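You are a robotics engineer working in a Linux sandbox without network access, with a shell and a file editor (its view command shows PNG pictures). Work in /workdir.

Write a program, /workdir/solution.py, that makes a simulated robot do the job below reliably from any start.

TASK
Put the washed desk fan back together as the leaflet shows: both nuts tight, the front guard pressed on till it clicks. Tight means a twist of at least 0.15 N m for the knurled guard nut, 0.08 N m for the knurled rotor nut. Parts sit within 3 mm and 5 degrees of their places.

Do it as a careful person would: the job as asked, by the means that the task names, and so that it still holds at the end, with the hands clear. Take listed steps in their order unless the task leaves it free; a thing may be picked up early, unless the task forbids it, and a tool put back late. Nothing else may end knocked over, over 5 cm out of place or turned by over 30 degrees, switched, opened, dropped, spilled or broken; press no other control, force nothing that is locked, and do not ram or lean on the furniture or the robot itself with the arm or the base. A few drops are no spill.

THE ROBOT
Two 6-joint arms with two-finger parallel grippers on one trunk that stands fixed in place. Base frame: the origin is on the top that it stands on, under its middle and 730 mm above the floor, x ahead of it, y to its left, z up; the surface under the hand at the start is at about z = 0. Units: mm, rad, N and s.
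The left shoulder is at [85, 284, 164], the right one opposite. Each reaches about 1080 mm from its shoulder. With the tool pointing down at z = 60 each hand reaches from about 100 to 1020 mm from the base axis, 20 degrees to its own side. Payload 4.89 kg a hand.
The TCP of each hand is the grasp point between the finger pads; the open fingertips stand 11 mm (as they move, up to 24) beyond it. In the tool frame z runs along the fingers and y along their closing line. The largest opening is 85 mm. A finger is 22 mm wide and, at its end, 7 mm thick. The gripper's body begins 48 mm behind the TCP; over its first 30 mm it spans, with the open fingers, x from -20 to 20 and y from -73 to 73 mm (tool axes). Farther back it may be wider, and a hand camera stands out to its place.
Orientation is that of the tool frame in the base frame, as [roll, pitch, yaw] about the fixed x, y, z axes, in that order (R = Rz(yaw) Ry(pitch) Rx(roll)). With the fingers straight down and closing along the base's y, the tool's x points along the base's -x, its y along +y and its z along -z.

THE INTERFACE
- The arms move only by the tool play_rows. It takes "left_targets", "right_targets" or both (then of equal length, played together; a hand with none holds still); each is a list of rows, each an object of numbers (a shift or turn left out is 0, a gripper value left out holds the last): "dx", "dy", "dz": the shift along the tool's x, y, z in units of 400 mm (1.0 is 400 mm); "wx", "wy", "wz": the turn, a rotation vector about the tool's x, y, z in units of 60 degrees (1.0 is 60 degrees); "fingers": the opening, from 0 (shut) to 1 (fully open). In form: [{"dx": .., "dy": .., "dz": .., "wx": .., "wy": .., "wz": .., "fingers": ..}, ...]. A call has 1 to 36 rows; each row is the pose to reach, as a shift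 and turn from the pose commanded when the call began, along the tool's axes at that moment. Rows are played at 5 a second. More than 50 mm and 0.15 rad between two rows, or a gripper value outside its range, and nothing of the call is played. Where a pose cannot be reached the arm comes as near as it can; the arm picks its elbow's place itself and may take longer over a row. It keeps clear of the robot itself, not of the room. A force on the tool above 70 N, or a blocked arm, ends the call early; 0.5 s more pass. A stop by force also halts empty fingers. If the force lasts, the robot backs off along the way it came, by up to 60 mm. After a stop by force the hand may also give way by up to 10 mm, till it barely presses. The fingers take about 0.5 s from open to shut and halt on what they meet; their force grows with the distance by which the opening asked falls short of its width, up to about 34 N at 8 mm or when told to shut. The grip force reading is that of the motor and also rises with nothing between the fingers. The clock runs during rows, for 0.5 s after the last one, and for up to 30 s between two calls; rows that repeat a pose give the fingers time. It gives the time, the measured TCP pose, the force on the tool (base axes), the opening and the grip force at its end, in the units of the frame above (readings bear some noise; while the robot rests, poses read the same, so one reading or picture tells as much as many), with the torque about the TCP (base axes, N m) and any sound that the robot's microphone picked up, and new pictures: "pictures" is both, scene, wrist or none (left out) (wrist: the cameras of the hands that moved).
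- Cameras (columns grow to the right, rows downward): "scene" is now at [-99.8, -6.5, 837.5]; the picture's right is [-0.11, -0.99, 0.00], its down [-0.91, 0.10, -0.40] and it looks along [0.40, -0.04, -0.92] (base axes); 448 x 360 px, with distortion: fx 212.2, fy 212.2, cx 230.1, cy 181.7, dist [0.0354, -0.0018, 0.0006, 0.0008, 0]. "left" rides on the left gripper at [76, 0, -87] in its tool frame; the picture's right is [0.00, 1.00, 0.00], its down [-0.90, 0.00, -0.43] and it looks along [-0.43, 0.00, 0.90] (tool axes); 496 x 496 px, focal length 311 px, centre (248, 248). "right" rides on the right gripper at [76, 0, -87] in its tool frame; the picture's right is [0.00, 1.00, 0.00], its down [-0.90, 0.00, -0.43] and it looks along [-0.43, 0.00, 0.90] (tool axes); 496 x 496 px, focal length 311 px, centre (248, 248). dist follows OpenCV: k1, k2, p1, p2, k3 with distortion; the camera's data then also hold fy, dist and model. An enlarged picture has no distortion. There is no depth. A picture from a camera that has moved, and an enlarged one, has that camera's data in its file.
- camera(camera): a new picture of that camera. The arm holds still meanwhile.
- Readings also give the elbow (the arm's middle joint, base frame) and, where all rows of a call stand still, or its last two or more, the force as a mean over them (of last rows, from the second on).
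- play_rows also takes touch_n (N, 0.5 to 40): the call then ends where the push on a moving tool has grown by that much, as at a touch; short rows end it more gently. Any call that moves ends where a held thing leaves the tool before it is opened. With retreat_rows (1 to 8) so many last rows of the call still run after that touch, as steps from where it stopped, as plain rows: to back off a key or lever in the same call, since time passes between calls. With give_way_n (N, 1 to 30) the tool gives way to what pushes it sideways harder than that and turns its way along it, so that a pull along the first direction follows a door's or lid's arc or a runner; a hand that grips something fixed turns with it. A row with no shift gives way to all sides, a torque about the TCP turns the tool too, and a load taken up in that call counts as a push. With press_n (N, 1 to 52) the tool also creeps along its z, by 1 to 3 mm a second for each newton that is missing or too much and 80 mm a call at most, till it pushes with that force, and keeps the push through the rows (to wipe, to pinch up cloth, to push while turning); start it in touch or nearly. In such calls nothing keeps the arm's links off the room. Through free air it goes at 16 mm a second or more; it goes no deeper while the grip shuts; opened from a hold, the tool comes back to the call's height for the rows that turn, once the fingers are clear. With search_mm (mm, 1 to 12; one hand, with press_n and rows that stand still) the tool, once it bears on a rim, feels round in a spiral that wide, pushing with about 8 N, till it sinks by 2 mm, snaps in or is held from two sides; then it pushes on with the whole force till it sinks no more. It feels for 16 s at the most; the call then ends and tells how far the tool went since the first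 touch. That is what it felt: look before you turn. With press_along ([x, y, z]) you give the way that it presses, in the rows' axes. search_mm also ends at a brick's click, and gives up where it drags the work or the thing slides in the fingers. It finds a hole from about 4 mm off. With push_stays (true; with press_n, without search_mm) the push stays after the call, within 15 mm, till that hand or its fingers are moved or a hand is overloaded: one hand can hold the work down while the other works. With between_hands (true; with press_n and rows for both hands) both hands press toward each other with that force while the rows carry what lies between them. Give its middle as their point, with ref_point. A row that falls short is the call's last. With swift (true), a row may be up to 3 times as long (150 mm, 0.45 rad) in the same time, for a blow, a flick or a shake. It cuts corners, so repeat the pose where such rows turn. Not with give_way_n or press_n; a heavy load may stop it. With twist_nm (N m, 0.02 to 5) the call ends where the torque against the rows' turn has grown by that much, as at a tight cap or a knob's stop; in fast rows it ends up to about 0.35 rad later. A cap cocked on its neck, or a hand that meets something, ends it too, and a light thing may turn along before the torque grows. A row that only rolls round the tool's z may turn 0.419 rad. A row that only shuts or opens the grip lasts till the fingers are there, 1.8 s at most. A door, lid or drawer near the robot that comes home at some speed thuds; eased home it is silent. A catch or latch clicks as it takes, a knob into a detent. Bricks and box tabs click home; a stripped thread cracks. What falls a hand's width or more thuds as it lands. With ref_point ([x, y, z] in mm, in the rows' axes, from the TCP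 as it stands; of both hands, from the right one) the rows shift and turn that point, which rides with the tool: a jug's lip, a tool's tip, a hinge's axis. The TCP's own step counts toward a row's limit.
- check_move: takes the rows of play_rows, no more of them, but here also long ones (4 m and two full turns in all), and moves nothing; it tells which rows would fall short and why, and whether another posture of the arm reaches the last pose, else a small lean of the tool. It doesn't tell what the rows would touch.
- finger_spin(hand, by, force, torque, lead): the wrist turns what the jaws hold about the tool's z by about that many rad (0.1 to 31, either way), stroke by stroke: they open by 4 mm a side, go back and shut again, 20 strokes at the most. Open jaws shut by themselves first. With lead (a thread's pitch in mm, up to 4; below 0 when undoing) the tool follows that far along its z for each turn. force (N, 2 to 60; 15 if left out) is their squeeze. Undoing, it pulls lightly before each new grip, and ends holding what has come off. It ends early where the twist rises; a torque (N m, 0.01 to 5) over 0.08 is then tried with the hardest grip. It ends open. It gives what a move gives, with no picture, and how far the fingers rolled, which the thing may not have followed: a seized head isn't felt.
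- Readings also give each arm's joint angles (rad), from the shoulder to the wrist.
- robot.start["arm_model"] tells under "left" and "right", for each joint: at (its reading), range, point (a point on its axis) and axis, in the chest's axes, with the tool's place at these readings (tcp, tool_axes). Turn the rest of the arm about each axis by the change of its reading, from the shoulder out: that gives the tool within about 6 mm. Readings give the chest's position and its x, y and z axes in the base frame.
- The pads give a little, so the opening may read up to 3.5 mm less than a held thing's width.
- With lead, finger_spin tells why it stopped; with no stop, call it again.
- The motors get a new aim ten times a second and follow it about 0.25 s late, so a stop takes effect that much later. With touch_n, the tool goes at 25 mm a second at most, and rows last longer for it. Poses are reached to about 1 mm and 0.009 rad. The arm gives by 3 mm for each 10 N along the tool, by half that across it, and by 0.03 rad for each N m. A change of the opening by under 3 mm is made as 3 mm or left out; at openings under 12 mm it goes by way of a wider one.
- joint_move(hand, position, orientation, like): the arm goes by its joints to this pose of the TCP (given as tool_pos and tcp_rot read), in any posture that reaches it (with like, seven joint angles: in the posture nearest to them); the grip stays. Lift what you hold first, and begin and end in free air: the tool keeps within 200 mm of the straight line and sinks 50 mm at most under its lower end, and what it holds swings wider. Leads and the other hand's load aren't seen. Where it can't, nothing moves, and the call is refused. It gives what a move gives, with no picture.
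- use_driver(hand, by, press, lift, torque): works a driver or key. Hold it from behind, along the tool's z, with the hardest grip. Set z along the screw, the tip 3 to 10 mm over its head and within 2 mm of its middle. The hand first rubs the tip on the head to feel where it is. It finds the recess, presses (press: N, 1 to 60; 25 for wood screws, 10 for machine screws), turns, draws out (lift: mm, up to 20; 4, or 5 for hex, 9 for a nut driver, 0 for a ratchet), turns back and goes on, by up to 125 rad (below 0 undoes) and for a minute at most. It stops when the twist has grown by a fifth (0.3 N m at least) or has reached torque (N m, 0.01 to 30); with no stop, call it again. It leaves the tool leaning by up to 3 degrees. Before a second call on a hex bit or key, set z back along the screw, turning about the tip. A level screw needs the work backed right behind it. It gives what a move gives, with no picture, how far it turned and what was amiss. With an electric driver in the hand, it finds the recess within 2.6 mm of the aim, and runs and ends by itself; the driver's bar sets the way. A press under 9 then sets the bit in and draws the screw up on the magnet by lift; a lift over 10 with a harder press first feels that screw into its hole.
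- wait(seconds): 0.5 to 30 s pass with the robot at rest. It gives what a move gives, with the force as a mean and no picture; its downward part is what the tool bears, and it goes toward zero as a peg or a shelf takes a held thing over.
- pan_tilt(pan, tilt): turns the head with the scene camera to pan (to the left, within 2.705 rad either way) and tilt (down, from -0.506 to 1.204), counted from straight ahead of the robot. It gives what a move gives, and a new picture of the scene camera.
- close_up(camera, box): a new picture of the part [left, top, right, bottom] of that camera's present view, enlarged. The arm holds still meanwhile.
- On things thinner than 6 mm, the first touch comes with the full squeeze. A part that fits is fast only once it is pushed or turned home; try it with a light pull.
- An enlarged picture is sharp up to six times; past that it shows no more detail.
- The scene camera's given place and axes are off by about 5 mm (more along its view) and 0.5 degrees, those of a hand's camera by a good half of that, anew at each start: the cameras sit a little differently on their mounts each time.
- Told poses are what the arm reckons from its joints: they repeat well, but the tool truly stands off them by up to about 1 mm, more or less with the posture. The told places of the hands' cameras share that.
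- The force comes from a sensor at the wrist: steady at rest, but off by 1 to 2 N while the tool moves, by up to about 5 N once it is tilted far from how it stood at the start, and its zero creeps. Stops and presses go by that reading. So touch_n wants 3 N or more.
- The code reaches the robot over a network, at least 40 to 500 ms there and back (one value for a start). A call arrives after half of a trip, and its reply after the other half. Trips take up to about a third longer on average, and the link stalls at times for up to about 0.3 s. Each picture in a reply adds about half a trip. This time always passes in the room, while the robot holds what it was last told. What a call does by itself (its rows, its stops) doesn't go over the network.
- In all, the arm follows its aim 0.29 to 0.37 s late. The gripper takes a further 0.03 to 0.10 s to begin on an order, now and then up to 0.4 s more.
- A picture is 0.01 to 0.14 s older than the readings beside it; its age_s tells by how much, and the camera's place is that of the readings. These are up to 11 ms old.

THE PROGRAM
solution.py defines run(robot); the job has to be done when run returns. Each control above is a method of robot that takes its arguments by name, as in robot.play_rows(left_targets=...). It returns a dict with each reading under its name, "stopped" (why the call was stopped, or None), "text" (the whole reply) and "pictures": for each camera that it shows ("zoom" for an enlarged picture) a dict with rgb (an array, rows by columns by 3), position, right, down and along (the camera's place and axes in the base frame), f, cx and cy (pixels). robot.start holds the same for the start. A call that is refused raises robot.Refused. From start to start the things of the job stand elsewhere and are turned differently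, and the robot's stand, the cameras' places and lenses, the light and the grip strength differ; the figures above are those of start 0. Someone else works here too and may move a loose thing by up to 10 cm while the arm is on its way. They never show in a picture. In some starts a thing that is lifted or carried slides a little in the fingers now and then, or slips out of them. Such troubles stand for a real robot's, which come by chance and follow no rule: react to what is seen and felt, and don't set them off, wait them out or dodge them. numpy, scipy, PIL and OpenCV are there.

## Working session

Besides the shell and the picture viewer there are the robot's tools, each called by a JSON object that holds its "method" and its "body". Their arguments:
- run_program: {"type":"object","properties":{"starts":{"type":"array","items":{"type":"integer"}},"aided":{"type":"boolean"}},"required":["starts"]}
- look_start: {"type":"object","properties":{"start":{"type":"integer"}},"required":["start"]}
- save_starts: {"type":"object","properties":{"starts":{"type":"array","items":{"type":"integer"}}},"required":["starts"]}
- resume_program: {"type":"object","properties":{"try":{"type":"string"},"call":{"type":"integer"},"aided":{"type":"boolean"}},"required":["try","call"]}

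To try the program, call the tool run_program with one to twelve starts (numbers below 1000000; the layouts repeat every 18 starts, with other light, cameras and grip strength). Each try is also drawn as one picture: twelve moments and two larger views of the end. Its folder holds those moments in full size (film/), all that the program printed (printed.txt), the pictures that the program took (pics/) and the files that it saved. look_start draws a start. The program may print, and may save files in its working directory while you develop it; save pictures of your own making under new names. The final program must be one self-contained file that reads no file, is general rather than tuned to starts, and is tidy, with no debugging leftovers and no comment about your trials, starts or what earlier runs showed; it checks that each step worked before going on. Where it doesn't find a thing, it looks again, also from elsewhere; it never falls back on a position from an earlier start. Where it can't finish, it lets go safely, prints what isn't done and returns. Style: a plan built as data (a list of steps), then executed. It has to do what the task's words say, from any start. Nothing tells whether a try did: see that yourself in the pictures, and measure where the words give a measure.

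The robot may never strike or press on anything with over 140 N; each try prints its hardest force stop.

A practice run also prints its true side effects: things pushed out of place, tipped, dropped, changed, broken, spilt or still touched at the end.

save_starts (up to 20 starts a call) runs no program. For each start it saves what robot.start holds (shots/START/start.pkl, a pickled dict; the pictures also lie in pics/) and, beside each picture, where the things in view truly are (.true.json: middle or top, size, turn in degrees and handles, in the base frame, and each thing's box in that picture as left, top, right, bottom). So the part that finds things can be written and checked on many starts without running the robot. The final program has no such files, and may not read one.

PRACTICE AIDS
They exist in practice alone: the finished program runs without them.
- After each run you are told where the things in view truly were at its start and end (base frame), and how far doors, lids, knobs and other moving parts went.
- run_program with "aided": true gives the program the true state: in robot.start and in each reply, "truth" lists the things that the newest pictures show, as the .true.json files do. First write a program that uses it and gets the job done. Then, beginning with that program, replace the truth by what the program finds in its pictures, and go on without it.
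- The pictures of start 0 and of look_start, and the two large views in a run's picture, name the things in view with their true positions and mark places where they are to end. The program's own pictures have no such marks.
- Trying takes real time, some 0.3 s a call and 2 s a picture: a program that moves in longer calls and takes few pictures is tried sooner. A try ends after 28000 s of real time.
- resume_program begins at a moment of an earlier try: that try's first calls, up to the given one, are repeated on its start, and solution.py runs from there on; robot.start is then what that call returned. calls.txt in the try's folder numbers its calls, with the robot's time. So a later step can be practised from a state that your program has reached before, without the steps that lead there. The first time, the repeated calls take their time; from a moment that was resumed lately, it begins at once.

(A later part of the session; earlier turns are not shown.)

```bash
cd /workdir; cat b.sh; wc -l dev/s*.py; cat dev/s5_job.py
```

```text
#!/bin/bash
cd /workdir; ./mk.sh dev/s1_base.py dev/s2_parts.py dev/s3_sight.py dev/s4_arm.py dev/s5_job.py "$@"
   90 dev/s1_base.py
  113 dev/s2_parts.py
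  328 dev/s3_sight.py
  366 dev/s4_arm.py
  386 dev/s5_job.py
    1 dev/start.py
   16 dev/stats.py
 1300 total
# --------------------------------------------------------------------------------------------
# The job.
# --------------------------------------------------------------------------------------------

# Where the hands wait and look over the table from; the later rows are for looking again.
LOOKOUTS = [{"left": Pose(np.array([x, left, z]), tool_axes(0, lean)),
             "right": Pose(np.array([x, -right, z]), tool_axes(0, lean, unit(np.array([0, -0.2, 1]))))}
            for x, left, right, z, lean in ((370.0, 330, 350, 440, 0.25), (430.0, 200, 420, 430, 0.55),
                                            (330.0, 400, 240, 440, 0.1))]
# Stations round the fan: the hand's turn, and how far it stands aside and above the plain station.
ROUND = [(-1.5, 0, 0), (1.5, 0, 0)]
WIDE_ROUND = [(-2.0, 0, 0), (-1.0, 60, 0), (0.0, -60, 0), (1.0, 0, 90), (2.0, 0, 0)]
LEANS = (0, 0.15, -0.15, 0.3, -0.3, 0.45, -0.45, 0.6, -0.6, 0.75, -0.75)
YAWS = np.arange(-12, 12) * np.pi / 12
CARRY_HEIGHT = 35
THREAD_LEAD = 1.25
TWIST_MARGIN = 2.2
ATTEMPTS = 5


class Job:
    def __init__(self, robot):
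        self.link, self.room = Link(robot), Room()
        self.arms = [Arm(self.link, self.room, name) for name in ("left", "right")]
        self.arms[0].other, self.arms[1].other = self.arms[::-1]
        self.fitted = []  # the parts that are done
        self.overview = []  # the latest Views from the lookouts
        self.taken_from = None  # the spot on the table under which the load was picked up

    @property
    def fan(self):
        """The middle of the stand's underside."""
        return self.room.places[STAND.name].foot

    def note_fan(self, foot):
        for part in [STAND] + self.fitted:
            self.room.places[part.name] = Place(foot + part.seat * UP, UP)

    # Looking.

    def go_and_look(self, lookouts):
        for arm in self.arms:
            if length(arm.pose.at - lookouts[arm.name].at) > 5:
                with suppress(NoWay):
                    arm.travel([[lookouts[arm.name]]], FULL_OPENING)
        return [arm.look(arm.pose.at * [1, 1, 0]) for arm in self.arms]

    def find_surroundings(self, views):
        """Finds the leaflet and the wall, which the arms have to keep clear of."""
        head = self.link.ask("pan_tilt", pan=0, tilt=1.15)["pictures"]["scene"]
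        view, point = View(head, [], 900), np.array([400.0, 330, 50])
        middle, half = view.project(point), view.focal * 420 / dot(point - view.at, view.axes[2]) * np.array([1, 0.8])
        box = [int(max(value, 0)) for value in (*(middle - half), *(middle + half))]
        picture = self.link.ask("close_up", camera="scene", box=box)["pictures"]["zoom"]
        hidden = self.arms[0].hulls() + self.arms[1].hulls() + hulls_of(MAST)
        self.room.leaflet = find_leaflet(View(picture, hidden, 900), views)
        self.room.left_wall = find_left_wall(views[0], 500)

    def survey(self, step):
        """Finds the fan and the loose parts; looks from elsewhere till it has the fan and the step's part."""
        for lookouts in LOOKOUTS:
            self.overview = views = self.go_and_look(lookouts)
            if self.room.leaflet is None:
                self.find_surroundings(views)
            if self.room.leaflet is not None:
                for view in views:
                    view.hide_leaflet(self.room.leaflet)
            known = self.room.places.get(STAND.name)
            fan = (known and self.confirm(step.fan, find_upright(views, step.fan, known.foot, 12))
                   or self.confirm(step.fan, find_upright(views, step.fan)))
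            if fan:
                self.note_fan(fan.foot)
            found = {part.name: self.confirm(part, find_upright(views, part))
                     for part in PARTS.values() if part not in [STAND] + self.fitted}
            self.room.places.update({name: place for name, place in found.items() if place})
            if fan and found[step.part.name]:
                return
        raise Trouble(f"the {step.part.name if fan else STAND.name} is not found")

    def confirm(self, part, fits):
        """The Place of the first of these Fits that enlarged pictures bear out, or None."""
        for place, _ in fits:
            views = [view for arm, whole in zip(self.arms, self.overview) if whole.shows(part, place)
                     for view in arm.views_of(part, place)]
            if views and is_sure(views, part, fit := find_near(views, part, place, NEARBY)):
                return fit.place
        return None

    def look_round(self, arm, part, place, stations):
        """Views of the fan, or of something on it, from several sides."""
        views = []
        over = self.fan + (max(place.foot[2] + part.height, STAND.height) + 40) * UP
        middle = arm.roll_at(Pose(over, tool_axes(0)))
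        for yaw, aside, rise in stations[::-1] if arm.roll_at(arm.pose) < 0 else stations:
            axes = tool_axes(middle + yaw)
            with suppress(NoWay):
                arm.travel([[Pose(over + way * aside * axes[:, 1] + (rise + more) * UP, axes)]
                            for more, way in product((0, 40), (1, -1))], FULL_OPENING)
                views += arm.views_of(part, place)
        if len(views) < 2:
            raise Trouble(f"the {arm.name} hand cannot look at the fan")
        return views

    def learn_camera(self, arm):
        """Finds, from views of the bare stand, how the hand's camera truly sits."""
        views = self.look_round(arm, STAND, upright(self.fan), WIDE_ROUND)
        fit = fit_edges(views[::2], STAND.edges[:3], upright(self.fan), reach=12, mount=arm.mount)
        fit = fit_edges(views, STAND.edges, fit.place, reach=2.5, mount=arm.mount)
        if fit.support < 0.5:
            arm.mount[:] = 0
            raise Trouble("the stand is not where it was")
        self.note_fan(fit.place.foot)

    def measure_fan(self, arm, step):
        """Measures where the fan is, as this arm reckons places."""
        views = self.look_round(arm, step.fan, upright(self.fan), ROUND)
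        fit = find_near(views, step.fan, upright(self.fan), NEARBY)
        if fit.support < LEAST_SUPPORT:
            raise Trouble("the fan is not where it was")
        self.note_fan(fit.place.foot)

    # Taking and setting down.

    def grasps(self, arm, part):
        """The ways to hold the part where it lies, the handiest first: (cost, pose over it, pose on it)."""
        place, grip = self.room.places[part.name], part.grip
        costs, poses = [], []
        for yaw, lean, side in product(YAWS, LEANS if not grip.offset else [0], [1, -1] if grip.offset else [0]):
            axes = tool_axes(yaw, lean, place.axis)
            ahead = axes[:, 2] + np.cos(lean) * place.axis
            tips = (place.foot + (grip.low + FINGER_HALF_WIDTH * abs(np.sin(lean))) * place.axis
                    + 10 * ahead + side * grip.offset * axes[:, 1])
            poses.append(Pose(tips - fingertip(grip.width) * axes[:, 2], axes))
            costs.append(150 * abs(lean) + 2 * length(turn_between(arm.pose.axes, axes)))
        overs = [backed_off(pose, grip.high - grip.low + 22) for pose in poses]
        rolls = arm.posture(*map(np.array, zip(*poses)))[1]
        room_over = arm.clearance([backed_off(pose, 25) for pose in overs], grip.opening)
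        costs = (np.array(costs) + rolls ** 2 + np.maximum(35 - room_over, 0) + length(place.foot - arm.shoulder) / 20
                 + max(arm.side * place.foot[1] - 130, 0) * 2)
        free = (arm.clearance(poses, grip.opening, [part.name]) > 0) & (arm.clearance(overs, grip.opening) > 3)
        return [(costs[k], overs[k], poses[k]) for k in np.argsort(costs) if free[k]]

    def arm_for(self, part):
        options = [(grasps[0][0], k) for k, arm in enumerate(self.arms) if (grasps := self.grasps(arm, part))]
        if not options:
            raise Trouble(f"the {part.name} is out of reach")
        return self.arms[min(options)[1]]

    def look_again(self, arm, part):
        """Measures a loose part from close by. Tells how far it is from where it was thought to be."""
        before = self.room.places[part.name]
        fit = find_near(arm.views_of(part, before), part, before, NEARBY)
        if fit.support < LEAST_SUPPORT:
            fit = next(iter(find_upright([arm.look(before.foot)], part, before.foot, 130)), fit)
        if fit.support < LEAST_SUPPORT:
            raise Trouble(f"the {part.name} is no longer where it was")
        self.room.places[part.name] = fit.place
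        return length(fit.place.foot - before.foot)

    def take_hold(self, arm, part):
        """Closes in on the part, following it if it is moved, and shuts the fingers on it."""
        for _ in range(6):
            ways = [way for _, *way in self.grasps(arm, part)]
            over, on = arm.travel(ways[:12] + ways[12:200:6], part.grip.opening)
            if self.look_again(arm, part) > 1.2:
                continue
            if not arm.slide(on, touch_n=TOUCH) and self.look_again(arm, part) < 2:
                break
            arm.slide(over)
        else:
            raise Trouble(f"the fingers do not get round the {part.name}")
        arm.settle(on, 0.6)
        arm.set_fingers(0)
        if not -4 < arm.reading("opening") - part.grip.width < 3:
            raise Trouble(f"the fingers did not shut on the {part.name}")
        arm.held, arm.in_hand = part, into_tool(arm.pose, self.room.places.pop(part.name))

    def pick_up(self, arm, part):
        self.take_hold(arm, part)
        self.taken_from = arm.load.foot * [1, 1, 0]
        arm.slide(backed_off(arm.pose, CARRY_HEIGHT))
        arm.measure_load()

    def carry(self, arm, foot, height, without=()):
        """Brings the load upright to that height over the point, such that it can be lowered onto it."""
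        ways = [[arm.bringing(foot * [1, 1, 0] + height * UP, yaw), arm.bringing(foot, yaw)] for yaw in YAWS]
        overs, ons = zip(*ways)
        rolls = arm.posture(*map(np.array, zip(*ons)))[1]
        room = arm.clearance(ons, without=without)
        costs = (2 * np.abs(rolls - arm.roll_at(arm.pose)) + rolls ** 2
                 + np.maximum(35 - arm.clearance([shifted(pose, 25 * UP) for pose in overs]), 0))
        arm.travel([ways[k] for k in np.argsort(costs) if room[k] > 0])

    def free_spots(self, arm):
        """Bare places on the table where the load can stand and be taken straight from above, nearest first."""
        part, spots = arm.held, grid(np.arange(160, 420, 20), np.arange(-500, 501, 20), [0])
        spots = spots[(self.room.gap(spots + 20 * UP) > part.radius + 45) & (length(spots - arm.shoulder * [1, 1, 0]) > 280)]
        disc = np.concatenate([r * spokes(UP, 12) for r in np.linspace(10, part.radius + 35, 4)])
        clutter = mismatch(self.overview, [(look, disc, 0) for look in ("wires", "blue", "red")], spots, np.eye(3))
        return spread_out(spots[np.argsort(length(spots - self.taken_from) + 600 * clutter)], 50, 6)

    def put_down(self, arm, spots):
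        """Stands the load on the first of these spots that it can be brought to."""
        for spot in spots:
            try:
                self.carry(arm, spot, CARRY_HEIGHT)
            except NoWay:
                continue
            arm.measure_load()
            arm.slide(arm.bringing(spot + 8 * UP), touch_n=TOUCH)
            arm.play(arm.straight(arm.bringing(spot - 1.5 * UP), 2), touch_n=TOUCH)
            return self.release(arm, arm.held, upright(arm.load.foot))
        raise Trouble(f"there is no room to put the {arm.held.name} down")

    def release(self, arm, part, place):
        arm.held, self.room.places[part.name] = None, place
        arm.set_fingers(part.grip.opening)
        arm.slide(backed_off(arm.pose, part.grip.high - part.grip.low + 22))

    # Fitting.

    def rests_on_fan(self, part, place):
        foot = place.foot - self.fan
        return part.seat - 2 < foot[2] < part.rest + 1.5 and length(foot[:2]) < 4 and place.axis[2] > np.cos(0.07)

    def put_on(self, arm, step):
        """Lowers the load onto the fan till it rests there. Where it catches, presses lightly, then feels round."""
        part = step.part
        top = max(other.seat + other.height for other in [STAND] + self.fitted)
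        self.carry(arm, self.fan + part.rest * UP, top + 22, without=[other.name for other in [STAND] + self.fitted])
        for _ in range(3):
            arm.measure_load()
            if arm.load.foot[2] > part.entry + 12:
                arm.slide(arm.bringing(self.fan + arm.load.foot[2] * UP))
                arm.slide(arm.bringing(self.fan + (part.entry + 6) * UP), touch_n=TOUCH)
                arm.measure_load()
            arm.settle(arm.bringing(self.fan + (part.entry + 4) * UP))
            for help_it in ({}, {"press_n": 9}, {"press_n": 9, "search_mm": 4}):
                if help_it:
                    arm.press(**help_it)
                arm.play(arm.straight(shifted(arm.pose, (part.rest - 3 - arm.load.foot[2]) * UP), 2), touch_n=TOUCH)
                arm.measure_load()
                if self.rests_on_fan(part, arm.load):
                    return
            if arm.slide(shifted(arm.pose, (part.entry + 8 - arm.load.foot[2]) * UP), touch_n=TOUCH):
                break
        raise Trouble(f"the {part.name} does not go on")

    def screw_down(self, arm, step):
        """Runs the nut down its thread a turn at a time, then tightens it."""
        part, at = step.part, arm.load.foot
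        self.room.places[part.name], arm.held = arm.load, None
        arm.set_fingers(part.grip.opening)
        above = part.grip.low + fingertip(part.grip.width) + 0.5
        pushes = [12, 24]
        for turns in range(9):
            z = max(self.fan[2] + part.rest - (turns - 1) * THREAD_LEAD, self.fan[2] + part.seat) + above
            arm.stand_straight(np.array([*at[:2], z]))
            snug = self.link.ask("finger_spin", hand=arm.name, by=2 * np.pi, force=15, torque=0.08,
                                 lead=THREAD_LEAD)["stopped"]
            at = arm.pose.at
            if snug and pushes:
                arm.stand_straight(np.array([*at[:2], z - 0.5]))
                if self.tighten(arm, part, step.twist, pushes.pop(0)):
                    self.note_fan(np.array([*arm.pose.at[:2], self.fan[2]]))
                    return self.release(arm, part, Place(self.fan + part.seat * UP, UP))
        raise Trouble(f"the {part.name} does not get tight")

    @staticmethod
    def tighten(arm, part, twist, push):
        """Turns the nut slowly till the wrist has twice felt well over the twist. Tells whether it did.

        The hand bears down meanwhile, so that the stand does not turn along.
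        """
        arm.set_fingers(0)
        first, felt = arm.pose.axes, 0
        while felt < 2 and (left := 0.55 - turn_between(first, arm.pose.axes)[2]) > 0.1:
            at, axes = arm.pose
            angles = [0, 0, 0, *np.arange(0.02, min(left, 0.4), 0.02)]
            felt += arm.play([Pose(at, turn(-angle * UP) @ axes) for angle in angles],
                             press_n=push, twist_nm=TWIST_MARGIN * twist)
        arm.set_fingers(part.grip.opening)
        return felt > 0

    def press_home(self, arm, step):
        """Presses the guard on till it clicks."""
        for push in (22, 32, 42):
            arm.press(press_n=push)
            if self.link.sounds.count("snap"):
                break
        if not self.link.sounds.count("snap"):
            raise Trouble(f"the {step.part.name} does not click")
        self.release(arm, step.part, arm.load)

    def leave(self, arm, step):
        self.release(arm, step.part, arm.load)

    def check(self, arm, step):
        """Looks whether the part sits at its place."""
        seat = Place(self.fan + step.part.seat * UP, UP)
        fit = find_near(self.look_round(arm, step.part, seat, ROUND), step.part, seat, ON_FAN)
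        self.room.places[step.part.name] = fit.place
        off = fit.place.foot - seat.foot
        if (fit.support < LEAST_SUPPORT or length(off[:2]) > 5 or abs(off[2]) > 2.2
                or angle_between(fit.place.axis, UP) > 0.07):
            raise Trouble(f"the {step.part.name} does not sit at its place")

    def attempt(self, step):
        part = step.part
        self.survey(step)
        arm = self.arm_for(part)
        if not self.fitted and not arm.other.mount.any():
            self.learn_camera(arm.other)
            arm.other.travel([[LOOKOUTS[0][arm.other.name]]])
        if not self.fitted and not arm.mount.any():
            self.learn_camera(arm)
        else:
            self.measure_fan(arm, step)
        self.pick_up(arm, part)
        if angle_between(arm.in_hand.axis, -UP) > 0.2:
            self.put_down(arm, self.free_spots(arm))
            self.pick_up(arm, part)
        self.put_on(arm, step)
        step.fasten(self, arm, step)
        self.check(arm, step)
        self.fitted.append(part)

    def let_go(self):
        """Puts down whatever is held, and takes the hands up and clear."""
        for arm in self.arms:
            if arm.held and arm.reading("opening") > 0.4 * arm.held.grip.width:
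                with suppress(Trouble):
                    self.put_down(arm, [self.taken_from] + self.free_spots(arm))
            arm.held = None
            with suppress(Trouble):
                if arm.pose.at[2] < 300:
                    arm.set_fingers(min(arm.reading("opening") + 15, FULL_OPENING))
                    arm.slide(backed_off(arm.pose, 50))
            for _ in range(2):
                with suppress(Trouble):
                    arm.travel([[lookouts[arm.name]] for lookouts in LOOKOUTS])
                    break
                with suppress(Trouble):
                    arm.back_out()

    def do(self, step):
        for _ in range(ATTEMPTS):
            try:
                self.attempt(step)
                return True
            except Trouble as trouble:
                print(f"{step.part.name}: {trouble}")
                self.let_go()
        return False


def raised(things, part):
    """Edges or patches of a part, told from the stand's underside once the part is on the fan."""
    return [thing._replace(z=thing.z + part.seat) for thing in things]


def fan_showing(edges):
    """The fan with its back guard on, known by that guard's rim and by these further edges."""
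    return STAND._replace(edges=edges + raised(BACK_GUARD.edges[:2], BACK_GUARD),
                          patches=raised([Patch("wires", 75, 24, 1), Patch("wires", 104, 24, 0)], BACK_GUARD))


# "fan" is how the fan looks before the step; "twist" is the least that makes a nut tight.
Step = namedtuple("Step", "part fan fasten twist", defaults=(Job.leave, None))
PLAN = [
    Step(BACK_GUARD, STAND),
    Step(GUARD_NUT, fan_showing(STAND.edges[3:]), Job.screw_down, twist=0.15),
    Step(ROTOR, fan_showing(STAND.edges[5:] + raised(GUARD_NUT.edges[:2], GUARD_NUT))),
    Step(ROTOR_NUT, fan_showing(STAND.edges[7:] + raised(ROTOR.edges[:3], ROTOR)), Job.screw_down, twist=0.08),
    Step(FRONT_GUARD, fan_showing(raised(ROTOR_NUT.edges, ROTOR_NUT)), Job.press_home),
]


def run(robot):
    job = Job(robot)
    for step in PLAN:
        if not job.do(step):
            break
    job.let_go()
    missing = [step.part.name for step in PLAN if step.part not in job.fitted]
    print("Not done: " + ", ".join(missing) if missing else "The fan is together.")
```

```bash
cd /workdir; cat dev/s1_base.py dev/s2_parts.py
```

```text
"""Puts the washed desk fan back together: back guard, guard nut, rotor, rotor nut, front guard.

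Units are mm, rad, N and N m. Places are in the robot's base frame unless a name says otherwise.
"""
from collections import namedtuple
from contextlib import suppress
from itertools import product

import cv2
import numpy as np
from scipy.ndimage import map_coordinates
from scipy.spatial.transform import Rotation

UP = np.array([0.0, 0.0, 1.0])
TOOL_DOWN = np.diag([-1.0, 1.0, -1.0])

Pose = namedtuple("Pose", "at axes")  # of a TCP
Place = namedtuple("Place", "foot axis")  # of a round part: the middle of its underside, and its own up


class Trouble(Exception):
    """Something did not go as meant; the step is taken up again from what is then seen."""


class NoWay(Trouble):
    """The arm has no clear way to where it was to go, and has not moved."""


def length(v):
    return np.linalg.norm(v, axis=-1)


def dot(a, b):
    return np.sum(a * b, axis=-1)


def unit(v):
    return v / (length(v)[..., None] + 1e-12)


def turn(rotvec):
    return Rotation.from_rotvec(rotvec).as_matrix()


def turn_between(first, second):
    """The rotation vector, in the first axes, that leads to the second."""
    return Rotation.from_matrix(first.T @ second).as_rotvec()


def angle_between(a, b):
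    return np.arccos(np.clip(dot(a, b), -1, 1))


def lean_of(axis):
    """The shortest rotation vector that takes UP to the axis."""
    return unit(np.cross(UP, axis) + [1e-9, 0, 0]) * angle_between(UP, axis)[..., None]


def tool_axes(yaw, lean=0.0, axis=UP):
    """A tool that points against the axis, turned about it, then leaned about its closing line."""
    return turn(lean_of(axis)) @ turn(UP * yaw) @ TOOL_DOWN @ turn([0, lean, 0])


def upright(at, z=0.0):
    return Place(np.array([at[0], at[1], z], float), UP)


def shifted(pose, by):
    return Pose(pose.at + by, pose.axes)


def backed_off(pose, by):
    return shifted(pose, -by * pose.axes[:, 2])


def into_tool(pose, place):
    return Place((place.foot - pose.at) @ pose.axes, place.axis @ pose.axes)


def out_of_tool(pose, place):
    return Place(pose.at + pose.axes @ place.foot, pose.axes @ place.axis)


def spokes(axis, count):
    """Evenly spread directions at right angles to each axis: [..., count, 3]."""
    angles = (np.arange(count) + 0.5) * 2 * np.pi / count
    flat = np.stack([np.cos(angles), np.sin(angles), 0 * angles], axis=-1)
    return flat @ np.swapaxes(turn(lean_of(axis)), -1, -2)


# --------------------------------------------------------------------------------------------
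# The parts. All are round, so each is told by radii and by heights over its own underside.
# --------------------------------------------------------------------------------------------

# A ring of material.
Ring = namedtuple("Ring", "inner outer low high")
# A circle along which about this share of the picture has this look.
Patch = namedtuple("Patch", "look radius z share")
# A circular edge. "faces" is +1 for an upper edge and -1 for a lower one, "wall" is +1 on an outer
# wall and -1 in a hole. The look is stronger on the part's side. A crease shows all round.
Edge = namedtuple("Edge", "look radius z faces wall crease", defaults=(1, False))
# The fingers close on a wall of this width, this far from the axis, between these two heights.
Grip = namedtuple("Grip", "width opening offset low high")
# On the fan, the underside first meets its guide at the height "entry", comes to "rest" when it is
# set on, and ends at "seat".
Part = namedtuple("Part", "name radius height solid patches edges grip entry rest seat")

STAND = Part(
    "stand", 66, 165,
    solid=[Ring(0, 66, 0, 15), Ring(0, 56, 0, 100), Ring(0, 15, 100, 121), Ring(0, 5, 121, 165)],
    patches=[Patch("blue", 57, 12, 0.7), Patch("blue", 76, 0, 0), Patch("white", 27, 105, 0.9),
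             Patch("blue", 27, 105, 0)],
    edges=[Edge("blue", 64.1, 2.6, -1), Edge("blue", 64.4, 12.3, 1), Edge("light", 37.8, 104.3, 1),
           Edge("any", 15, 118.8, 1, crease=True), Edge("any", 7.5, 120.1, -1),
           Edge("any", 7.5, 127.3, 1, crease=True), Edge("any", 4.05, 153.8, -1),
           Edge("any", 3.05, 165, 1, crease=True)],
    grip=None, entry=0, rest=0, seat=0)
BACK_GUARD = Part(
    "back guard", 86, 40,
    solid=[Ring(16, 44, 0, 3), Ring(44, 53, 0, 6), Ring(53, 62, 0, 11), Ring(62, 70, 6, 17), Ring(70, 78, 10, 26),
           Ring(78, 86, 16, 40)],
    patches=[Patch("wires", 58, 10, 1), Patch("wires", 72, 20, 1), Patch("wires", 102, 20, 0),
             Patch("white", 29, 3, 0.9), Patch("blue", 10, 3, 0), Patch("blue", 58, 10, 0)],
    edges=[Edge("light", 85.25, 39.6, 1, crease=True), Edge("light", 81.8, 40.4, 1, -1, crease=True),
           Edge("light", 40.05, 3.4, 1, crease=True), Edge("light", 15.35, 3.3, 1, -1, crease=True)],
    grip=Grip(3, 24, 84, 27, 40), entry=121, rest=105, seat=105)
GUARD_NUT = Part(
    "guard nut", 24, 13,
    solid=[Ring(14, 24, 0, 13)],
    patches=[Patch("dark", 19, 12, 1), Patch("dark", 35, 5, 0), Patch("blue", 19, 12, 0)],
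    edges=[Edge("dark", 23.6, -0.6, -1), Edge("dark", 23.3, 12.9, 1),
           Edge("any", 14.85, 13, 1, -1, crease=True), Edge("any", 16, -0.6, -1, -1, crease=True)],
    grip=Grip(47, 62, 0, 2.5, 13), entry=121, rest=115, seat=108)
ROTOR = Part(
    "rotor", 70, 26,
    solid=[Ring(4, 18, 0, 26), Ring(18, 70, 0, 18)],
    patches=[Patch("navy", 11, 26, 1), Patch("blue", 32, 10, 0.7), Patch("blue", 52, 10, 0.6),
             Patch("navy", 52, 10, 0), Patch("blue", 80, 10, 0)],
    edges=[Edge("deep", 17.95, 24.2, 1), Edge("any", 18.05, 24.25, 1, crease=True),
           Edge("any", 16.6, 26, 1, crease=True), Edge("any", 4.33, 25.8, 1, -1, crease=True),
           Edge("deep", 17.5, -0.9, -1)],
    grip=Grip(36, 50, 0, 18, 26), entry=165, rest=127, seat=127)
ROTOR_NUT = Part(
    "rotor nut", 16, 20,
    solid=[Ring(0, 16, 0, 20)],
    patches=[Patch("red", 8, 14, 1), Patch("red", 28, 8, 0)],
    edges=[Edge("red", 15.8, -0.45, -1), Edge("red", 15.1, 17.3, 1), Edge("any", 15.05, 17.35, 1, crease=True)],
    grip=Grip(32, 48, 0, 5, 20), entry=165, rest=161, seat=153)
FRONT_GUARD = Part(
    "front guard", 90, 59,
    solid=[Ring(0, 22, 40, 59), Ring(22, 60, 36, 45), Ring(60, 80, 20, 42), Ring(80, 90, 0, 28)],
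    patches=[Patch("blue", 12, 59, 1), Patch("wires", 45, 44, 1), Patch("wires", 68, 38, 1),
             Patch("blue", 38, 44, 0), Patch("wires", 108, 10, 0)],
    edges=[Edge("blue", 21.45, 55.6, 1), Edge("blue", 22.05, 44.75, -1), Edge("blue", 89.7, 9, 1),
           Edge("blue", 89.2, 1, -1)],
    grip=Grip(43, 56, 0, 46.5, 59), entry=148, rest=139, seat=138)
PARTS = {part.name: part for part in (STAND, BACK_GUARD, GUARD_NUT, ROTOR, ROTOR_NUT, FRONT_GUARD)}

# The leaflet stands like a tent: its width, its height, and how far its ridge and its back lie
# behind its front foot.
LEAFLET_WIDTH, LEAFLET_HEIGHT, LEAFLET_RIDGE, LEAFLET_DEPTH = 420, 265, 133, 193


def skin(part, place):
    """Points on the corners of a part's rings."""
    corners = {(ring.outer, z) for ring in part.solid for z in (ring.low, ring.high)}
    return np.concatenate([place.foot + z * place.axis + r * spokes(place.axis, max(8, int(r / 2.6)))
                           for r, z in sorted(corners)])


def gap_to_part(points, part, place):
    offset = points - place.foot
    z = offset @ place.axis
    r = np.sqrt(np.maximum(dot(offset, offset) - z * z, 0))
    return np.min([np.hypot(np.maximum(np.maximum(ring.inner - r, r - ring.outer), 0),
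                            np.maximum(np.maximum(ring.low - z, z - ring.high), 0))
                   for ring in part.solid], axis=0)


class Room:
    """What is known of the table and the things on it."""

    def __init__(self):
        self.places = {}
        self.leaflet = None  # Pose of the middle of its front foot; x points to its back
        self.left_wall = np.inf

    def gap(self, points, without=()):
        """How far each point is from the nearest thing other than the table."""
        gaps = [self.left_wall - points[..., 1]]
        gaps += [gap_to_part(points, PARTS[name], place)
                 for name, place in self.places.items() if name not in without]
        if self.leaflet is not None:
            back, side, z = np.moveaxis((points - self.leaflet.at) @ self.leaflet.axes, -1, 0)
            rear = LEAFLET_DEPTH - LEAFLET_RIDGE
            gaps.append(np.max([
                (z * LEAFLET_RIDGE - back * LEAFLET_HEIGHT) / np.hypot(LEAFLET_RIDGE, LEAFLET_HEIGHT),
                (z * rear + (back - LEAFLET_DEPTH) * LEAFLET_HEIGHT) / np.hypot(rear, LEAFLET_HEIGHT),
                np.abs(side) - LEAFLET_WIDTH / 2, z - LEAFLET_HEIGHT], axis=0))
            gaps.append(self.leaflet.at[0] + LEAFLET_DEPTH - points[..., 0])
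        return np.min(gaps, axis=0)
```

```bash
cd /workdir; cat dev/s3_sight.py
```

```text
# --------------------------------------------------------------------------------------------
# Sight: rough search by patches of colour, then a close fit to edges.
# --------------------------------------------------------------------------------------------

# A fitted place, and the share of the part's visible edges that lie where it puts them.
Fit = namedtuple("Fit", "place support")
# How far a fit may stray from its first guess: along three axes (mm), and in tilt about them (rad).
ON_TABLE = (20, 20, 0.001, 1e-5, 1e-5, 1e-5)
NEARBY = (6, 6, 0.001, 1e-5, 1e-5, 0.3)
ON_FAN = (3, 3, 3, 0.04, 0.04, 0.04)
ANYHOW = (8, 8, 8, 0.35, 0.35, 0.35)
IN_FINGERS = (5, 0.7, 5, 0.02, 0.2, 0.05)
HELD_FAST = (1, 0.7, 0.02, 0.001, 0.002, 0.001)
LEAST_SUPPORT, SURE_SUPPORT = 0.33, 0.45
MOUNT_SPREAD = (2.5, 2.5, 2.5, 0.005, 0.005, 0.005)
# The step across an edge, in each look, that counts as half sure.
EDGE_STEP = {"blue": 0.05, "red": 0.05, "dark": 0.05, "light": 0.04, "deep": 0.03, "any": 0.04}


def ramp(values, zero, one):
    return np.clip((values - zero) / (one - zero), 0, 1)


class View:
    """One picture, with the robot masked out and its colours taken relative to its own grey."""

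    def __init__(self, picture, hidden, distance, tool=np.eye(3), mount=np.zeros(6)):
        self.told_at = np.array(picture["position"], float)
        self.told_axes = np.array([picture[key] for key in ("right", "down", "along")], float)
        self.focal, self.middle = picture["f"], np.array([picture["cx"], picture["cy"]]) - 0.5
        self.tool, self.mount = tool, mount
        rgb = np.asarray(picture["rgb"], np.float32)
        self.free = np.ones(rgb.shape[:2], np.uint8)
        for points in hidden:
            self.hide(points)
        mean = rgb.mean(axis=2)
        grey = (self.free > 0) & (np.ptp(rgb, axis=2) < 0.3 * mean) & (mean > 65)
        rgb = rgb / (np.median(rgb[grey], axis=0) if grey.sum() > 500 else 130.0)
        smooth = cv2.GaussianBlur(rgb.astype(np.float32), (0, 0), 0.8)
        red, green, blue = np.moveaxis(smooth, 2, 0)
        light = smooth.mean(axis=2)
        blueness, redness = (blue - red) / (blue + red + 0.1), (red - green) / (red + green + 0.1)
        pixels_per_mm = self.focal / distance
        shade = np.log(rgb.mean(axis=2) + 0.2).astype(np.float32)
        fine = cv2.GaussianBlur(shade, (0, 0), max(0.5, 0.4 * pixels_per_mm))
        ripple = np.abs(fine - cv2.GaussianBlur(shade, (0, 0), max(1.5, 2.5 * pixels_per_mm)))
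        ripple = cv2.GaussianBlur(ripple, (0, 0), max(2.0, 3.5 * pixels_per_mm))
        is_blue = ramp(blueness, 0.1, 0.22)
        around = (int(90 * pixels_per_mm),) * 2
        surroundings = (cv2.blur(light * self.free, around) + 1e-3) / (cv2.blur(1.0 * self.free, around) + 1e-3)
        self.looks = {"blue": is_blue, "navy": is_blue * ramp(red, 0.6, 0.48), "red": ramp(redness, 0.12, 0.3),
                      "dark": ramp(smooth.max(axis=2) / surroundings, 0.8, 0.6), "wires": ramp(ripple, 0.015, 0.04),
                      "white": ramp(smooth.min(axis=2), 1.04, 1.2)}
        self.shades = {"blue": [blueness], "red": [redness], "dark": [-light], "light": [light],
                       "deep": [-np.log(red + 0.2)], "any": [red, blue]}

    @property
    def at(self):
        return self.told_at + self.tool @ self.mount[:3]

    @property
    def axes(self):
        return self.told_axes @ turn(self.tool @ self.mount[3:]).T

    def project(self, points):
        local = (points - self.at) @ self.axes.T
        return self.middle + self.focal * local[..., :2] / np.maximum(local[..., 2:], 1e-3)

    def hide(self, points):
        """Masks out the hull of the points."""
        points = points[(points - self.at) @ self.axes[2] > 25]
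        if len(points) > 2:
            outline = cv2.convexHull(np.clip(self.project(points), -2e4, 2e4).round().astype(np.int32))
            cv2.fillConvexPoly(self.free, outline, 0)

    def hide_leaflet(self, leaflet):
        profile = [(-3, 0), (LEAFLET_RIDGE, LEAFLET_HEIGHT), (LEAFLET_DEPTH, 0)]
        self.hide(leaflet.at + np.array([[back, side * (LEAFLET_WIDTH / 2 + 3), z]
                                         for back, z in profile for side in (-1, 1)]) @ leaflet.axes.T)

    def read(self, image, pixels):
        flat = pixels.reshape(-1, 2)
        return map_coordinates(image, [flat[:, 1], flat[:, 0]], order=1, mode="constant").reshape(pixels.shape[:-1])

    def sees(self, pixels):
        size = np.array(self.free.shape[::-1])
        column, row = np.moveaxis(np.clip(pixels.round(), 0, size - 1).astype(int), -1, 0)
        return (self.free[row, column] > 0) & np.all((pixels > 0.5) & (pixels < size - 1.5), axis=-1)

    def shows(self, part, place):
        return self.sees(self.project(skin(part, place))).mean() > 0.3


def marks_of(part):
    return [(patch.look, patch.radius * spokes(UP, 8 if patch.radius < 15 else 16) + patch.z * UP, patch.share)
            for patch in part.patches]


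def mismatch(views, marks, origins, frames):
    """How badly the marks (look, points, share) agree with the pictures, for each origin and frame."""
    errors = []
    for look, local, share in marks:
        points = origins[:, None] + local @ np.swapaxes(frames, -1, -2)
        total, count = np.zeros(len(origins)), np.zeros(len(origins))
        for view in views:
            pixels = view.project(points)
            seen = view.sees(pixels)
            total += (view.read(view.looks[look], pixels) * seen).sum(axis=1)
            count += seen.sum(axis=1)
        trust = np.minimum(count / (0.4 * len(local)), 1)
        errors.append(trust * (total / np.maximum(count, 1) - share) ** 2 + (1 - trust) * 0.3)
    return np.sqrt(np.mean(errors, axis=0))


def climb(cost, guesses, spread, rounds=9, kept=40):
    """Breeds ever closer guesses from the best ones. Gives the last of them, best first."""
    random = np.random.default_rng(0)
    for k in range(rounds + 1):
        best = guesses[np.argsort(cost(guesses))[:kept]]
        young = np.repeat(best, 12, axis=0)
        guesses = np.concatenate([best, young + random.normal(size=young.shape) * spread * 0.75 ** k])
    return best


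def grid(*axes):
    return np.stack(np.meshgrid(*axes, indexing="ij"), axis=-1).reshape(-1, len(axes)).astype(float)


def outline(edge, place, view, count):
    """Points round an edge, the directions that lead off the part there, and which of them show."""
    foot, axis = place.foot[..., None, :], place.axis[..., None, :]
    radial = spokes(place.axis, count)
    points = foot + edge.z * axis + edge.radius * radial
    sight = unit(view.at - points)
    face_seen, wall_seen = edge.faces * dot(axis, sight) > 0, edge.wall * dot(radial, sight) > 0
    across = unit(np.cross(np.cross(axis, radial), sight))
    outward = edge.wall * radial + edge.faces * axis * ~(face_seen & wall_seen)[..., None]
    across *= np.sign(dot(across, outward))[..., None]
    return points, across, (face_seen != wall_seen) | (face_seen & edge.crease)


def step_down(edge, inside, outside):
    """How much the edge's look falls from the part's side to the other."""
    drops = np.asarray(inside) - np.asarray(outside)
    return np.sqrt(np.mean(drops ** 2, axis=0)) if edge.look == "any" else np.maximum(drops[0], 0)


def contrast(views, edges, places, straddle=1.5):
    """How plainly the edges show, from 0 to 1, for each of many places."""
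    total = count = 0
    for view, edge in product(views, edges):
        points, across, shown = outline(edge, places, view, 20)
        aside = across * np.maximum(straddle, 1.2 * length(points - view.at) / view.focal)[..., None]
        inner, outer = view.project(points - aside), view.project(points + aside)
        shown &= view.sees(inner) & view.sees(outer)
        drop = step_down(edge, *([view.read(shade, pixels) for shade in view.shades[edge.look]]
                                 for pixels in (inner, outer)))
        total = total + np.sum(shown * drop / (drop + 2 * EDGE_STEP[edge.look]), axis=-1)
        count = count + shown.sum(axis=-1)
    return total / np.maximum(count, 12)


def trace(edge, place, view, window):
    """Looks across an edge: its points, their directions, how far off it is seen, how surely, the pixel size."""
    points, across, shown = outline(edge, place, view, int(np.clip(4 * edge.radius, 32, 96)))
    pixel = length(place.foot + edge.z * place.axis - view.at) / view.focal
    window = max(window, 3 * pixel)
    steps = np.linspace(-window, window, 33)
    pixels = view.project(points[:, None] + steps[:, None] * across[:, None])
    seen = shown & view.sees(pixels[:, 10:23:6]).all(axis=1)
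    points, across, pixels = points[seen], across[seen], pixels[seen]
    half = int(np.clip(round(1.2 * pixel / (steps[1] - steps[0])), 1, 6))
    profiles = np.array([view.read(shade, pixels) for shade in view.shades[edge.look]])
    drop = step_down(edge, profiles[..., :-2 * half], profiles[..., 2 * half:])
    drop *= view.sees(pixels[:, :-2 * half]) & view.sees(pixels[:, 2 * half:])
    steps = steps[half:-half]
    sureness = drop / (drop + 3 * EDGE_STEP[edge.look])
    peak = np.argmax(sureness * np.exp(-0.5 * (steps / window) ** 2), axis=1)
    top = drop[np.arange(len(peak)), peak]
    near = np.abs(np.arange(len(steps)) - peak[:, None]) <= half + 1
    weights = np.maximum(drop - 0.5 * top[:, None], 0) * near + 1e-9
    offsets = weights @ steps / weights.sum(axis=1)
    return points, across, offsets, top ** 2 / (top ** 2 + EDGE_STEP[edge.look] ** 2), pixel


def fit_edges(views, edges, guess, spread=ON_TABLE, frame=np.eye(3), reach=6.0, mount=None):
    """Moves the guess till its edges lie on those seen. With `mount`, the camera's mounting moves too."""
    place, strayed = guess, np.zeros(12)
    stiffness = 1 / np.square([*spread, *(MOUNT_SPREAD if mount is not None else [1e-6] * 6)])
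    if mount is not None:
        strayed[6:] = mount
    windows = [w for w in (12, 8, 6, 4, 4, 2.5, 2.5, 1.5, 1.5, 1.0, 1.0, 1.0) if w <= reach]
    for window in windows:
        normal, pull = np.diag(stiffness), -stiffness * strayed
        agreed = looked = 0
        for view, edge in product(views, edges):
            points, across, offsets, sureness, pixel = trace(edge, place, view, window)
            slopes = np.hstack([across @ frame, np.cross(points - place.foot, across) @ frame,
                                -across @ view.tool, -np.cross(points - view.at, across) @ view.tool])
            weights = sureness / (1 + (offsets / max(0.25 * window, pixel)) ** 2) / (0.6 + 2 * pixel) ** 2
            normal += slopes.T @ (slopes * weights[:, None])
            pull += slopes.T @ (offsets * weights)
            agreed += np.sum(sureness * (np.abs(offsets) < max(0.55, pixel)))
            looked += len(points)
        change = np.linalg.solve(normal, pull)
        strayed += change
        place = Place(place.foot + frame @ change[:3], turn(frame @ change[3:6]) @ place.axis)
        if mount is not None:
            mount += change[6:]
    return Fit(place, agreed / max(looked, 30))


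def spread_out(points, apart, count):
    """The first few of the points that do not crowd an earlier one."""
    kept = []
    while len(points) and len(kept) < count:
        kept.append(points[0])
        points = points[length(points[:, :3] - points[0, :3]) > apart]
    return kept


def misfit(views, part, places):
    """How badly the part at each of many places agrees with the pictures, by patches and edges."""
    return (mismatch(views, marks_of(part), places.foot, turn(lean_of(places.axis)))
            + 0.5 * (1 - contrast(views, part.edges, places)))


def misfit_of(views, part, fit):
    return misfit(views, part, Place(fit.place.foot[None], fit.place.axis[None]))[0]


def likeliest(views, part, fits):
    return sorted(fits, key=lambda fit: misfit_of(views, part, fit) - 0.25 * fit.support)


def likely_feet(views, part, feet, count):
    """The few of these points at which the part, upright, best agrees with the pictures' colours."""
    marks = marks_of(part)
    feet = feet[mismatch(views, marks[:1], feet, np.eye(3)) < 0.5]
    errors = mismatch(views, marks, feet, np.eye(3))
    return spread_out(feet[np.argsort(errors)][np.sort(errors) < 0.45], 25, count)


def find_upright(views, part, around=None, within=0):
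    """The likeliest Fits of the part standing upright on the table, anywhere or near a point."""
    step = 4 if part.radius < 30 else 6
    if around is None:
        feet = grid(np.arange(-60, 640, step), np.arange(-640, 700, step), [0])
    else:
        feet = grid(*[np.arange(-within, within + 1, step) + value for value in around[:2]], [0])
    fits = []
    for foot in likely_feet(views, part, feet, 3):
        nearby = foot + grid(np.arange(-12, 13, 2), np.arange(-12, 13, 2), [0])
        foot = climb(lambda some: misfit(views, part, Place(some, UP + 0 * some)), nearby, np.array([1, 1, 0]), 3, 5)[0]
        fits.append(fit_edges(views, part.edges, upright(foot), reach=2.5))
    return likeliest(views, part, fits)


def find_near(views, part, guess, spread, frame=np.eye(3)):
    """The Fit of the part where it may have shifted and tilted from the guess by about the spread."""
    pivot = part.patches[0].z

    def places(changes):
        axes = turn(changes[..., 3:] @ frame.T) @ guess.axis
        return Place(guess.foot + changes[..., :3] @ frame.T + pivot * (guess.axis - axes), axes)

    changes = np.random.default_rng(0).normal(size=(1200, 6)) * spread * np.linspace(0, 2, 1200)[:, None]
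    best = climb(lambda some: misfit(views, part, places(some)) + 0.003 * length(some / spread) ** 2,
                 changes, np.array(spread) / 2, 7, 20)[0]
    stayed, moved = (fit_edges(views, part.edges, start, spread, frame, reach)
                     for start, reach in ((guess, 4), (places(best), 2.5)))
    better = (moved.support > stayed.support + 0.04
              and misfit_of(views, part, moved) < misfit_of(views, part, stayed) + 0.02)
    return moved if better else stayed


def postures(part, foot):
    """The ways in which the part may have come to lie after a fall, its lowest point at about the foot."""
    ways = [Place(foot, UP)]
    if part.radius < 30:
        ways.append(Place(foot + part.height * UP, -UP))
        ways += [Place(foot + part.radius * UP - part.height / 2 * axis, axis) for axis in spokes(UP, 6)]
    return ways


def find_leaflet(overview, views):
    """The Pose of the leaflet, a busy, white-edged sheet that slopes up from the bare table; or None.

    The head's overview shows all of it; the hands' views then tell its place more truly.
    """
    slope = unit(np.array([LEAFLET_RIDGE, 0.0, LEAFLET_HEIGHT]))
    half, along = LEAFLET_WIDTH / 2, np.linspace(-1, 1, 15)

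    def on_sheet(sides, ups):
        return np.array([up * slope + [0, side, 0] for side, up in product(sides, ups)])

    rising = np.linspace(10, 200, 10)
    marks = [("white", on_sheet(along * (half - 8), [4]), 1),
             ("white", grid([-6], along * (half - 8), [0]), 0),
             ("wires", on_sheet(along * (half - 30), [45, 100, 190]), 1),
             ("wires", grid([-22], along * half, [0]), 0)]
    for side in (-1, 1):
        marks += [("white", on_sheet([side * (half - 5)], rising), 1),
                  ("wires", on_sheet([side * (half + 22)], rising), 0),
                  ("white", on_sheet(side * (half + np.array([6, 12, 20])), [4, 12, 20]), 0)]

    def cost(guesses, pictures):
        return mismatch(pictures, marks, guesses * [1, 1, 0], turn(guesses * UP))

    spread = np.array([5, 12, 0.03])
    guesses = grid(np.arange(260, 640, 10), np.arange(-300, 500, 25), np.arange(-0.3, 0.31, 0.05))
    rough = climb(lambda some: cost(some, [overview]), guesses, spread)[:1]
    if cost(rough, [overview])[0] > 0.55:
        return None
    best = climb(lambda some: cost(some, views) + 0.01 * length((some - rough) / [20, 10, 0.03]) ** 2,
                 rough + grid(np.arange(-30, 31, 2), [0], [0]), spread / 2)[0]
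    return Pose(best * [1, 1, 0], turn(best * UP))


def find_left_wall(view, beyond):
    """The first long, straight border of the table left of `beyond`, or the end of what is seen of it."""
    sides = np.arange(beyond, beyond + 400, 2.0)
    pixels = view.project(grid(np.arange(60, 340, 8), sides, [0]).reshape(-1, len(sides), 3))
    light = view.read(view.shades["light"][0], pixels)
    steps = np.where(view.sees(pixels[:, 3:]) & view.sees(pixels[:, :-3]), np.abs(light[:, 3:] - light[:, :-3]), 1)
    return sides[np.argmax(np.percentile(steps, 25, axis=0) > 0.06)]
```

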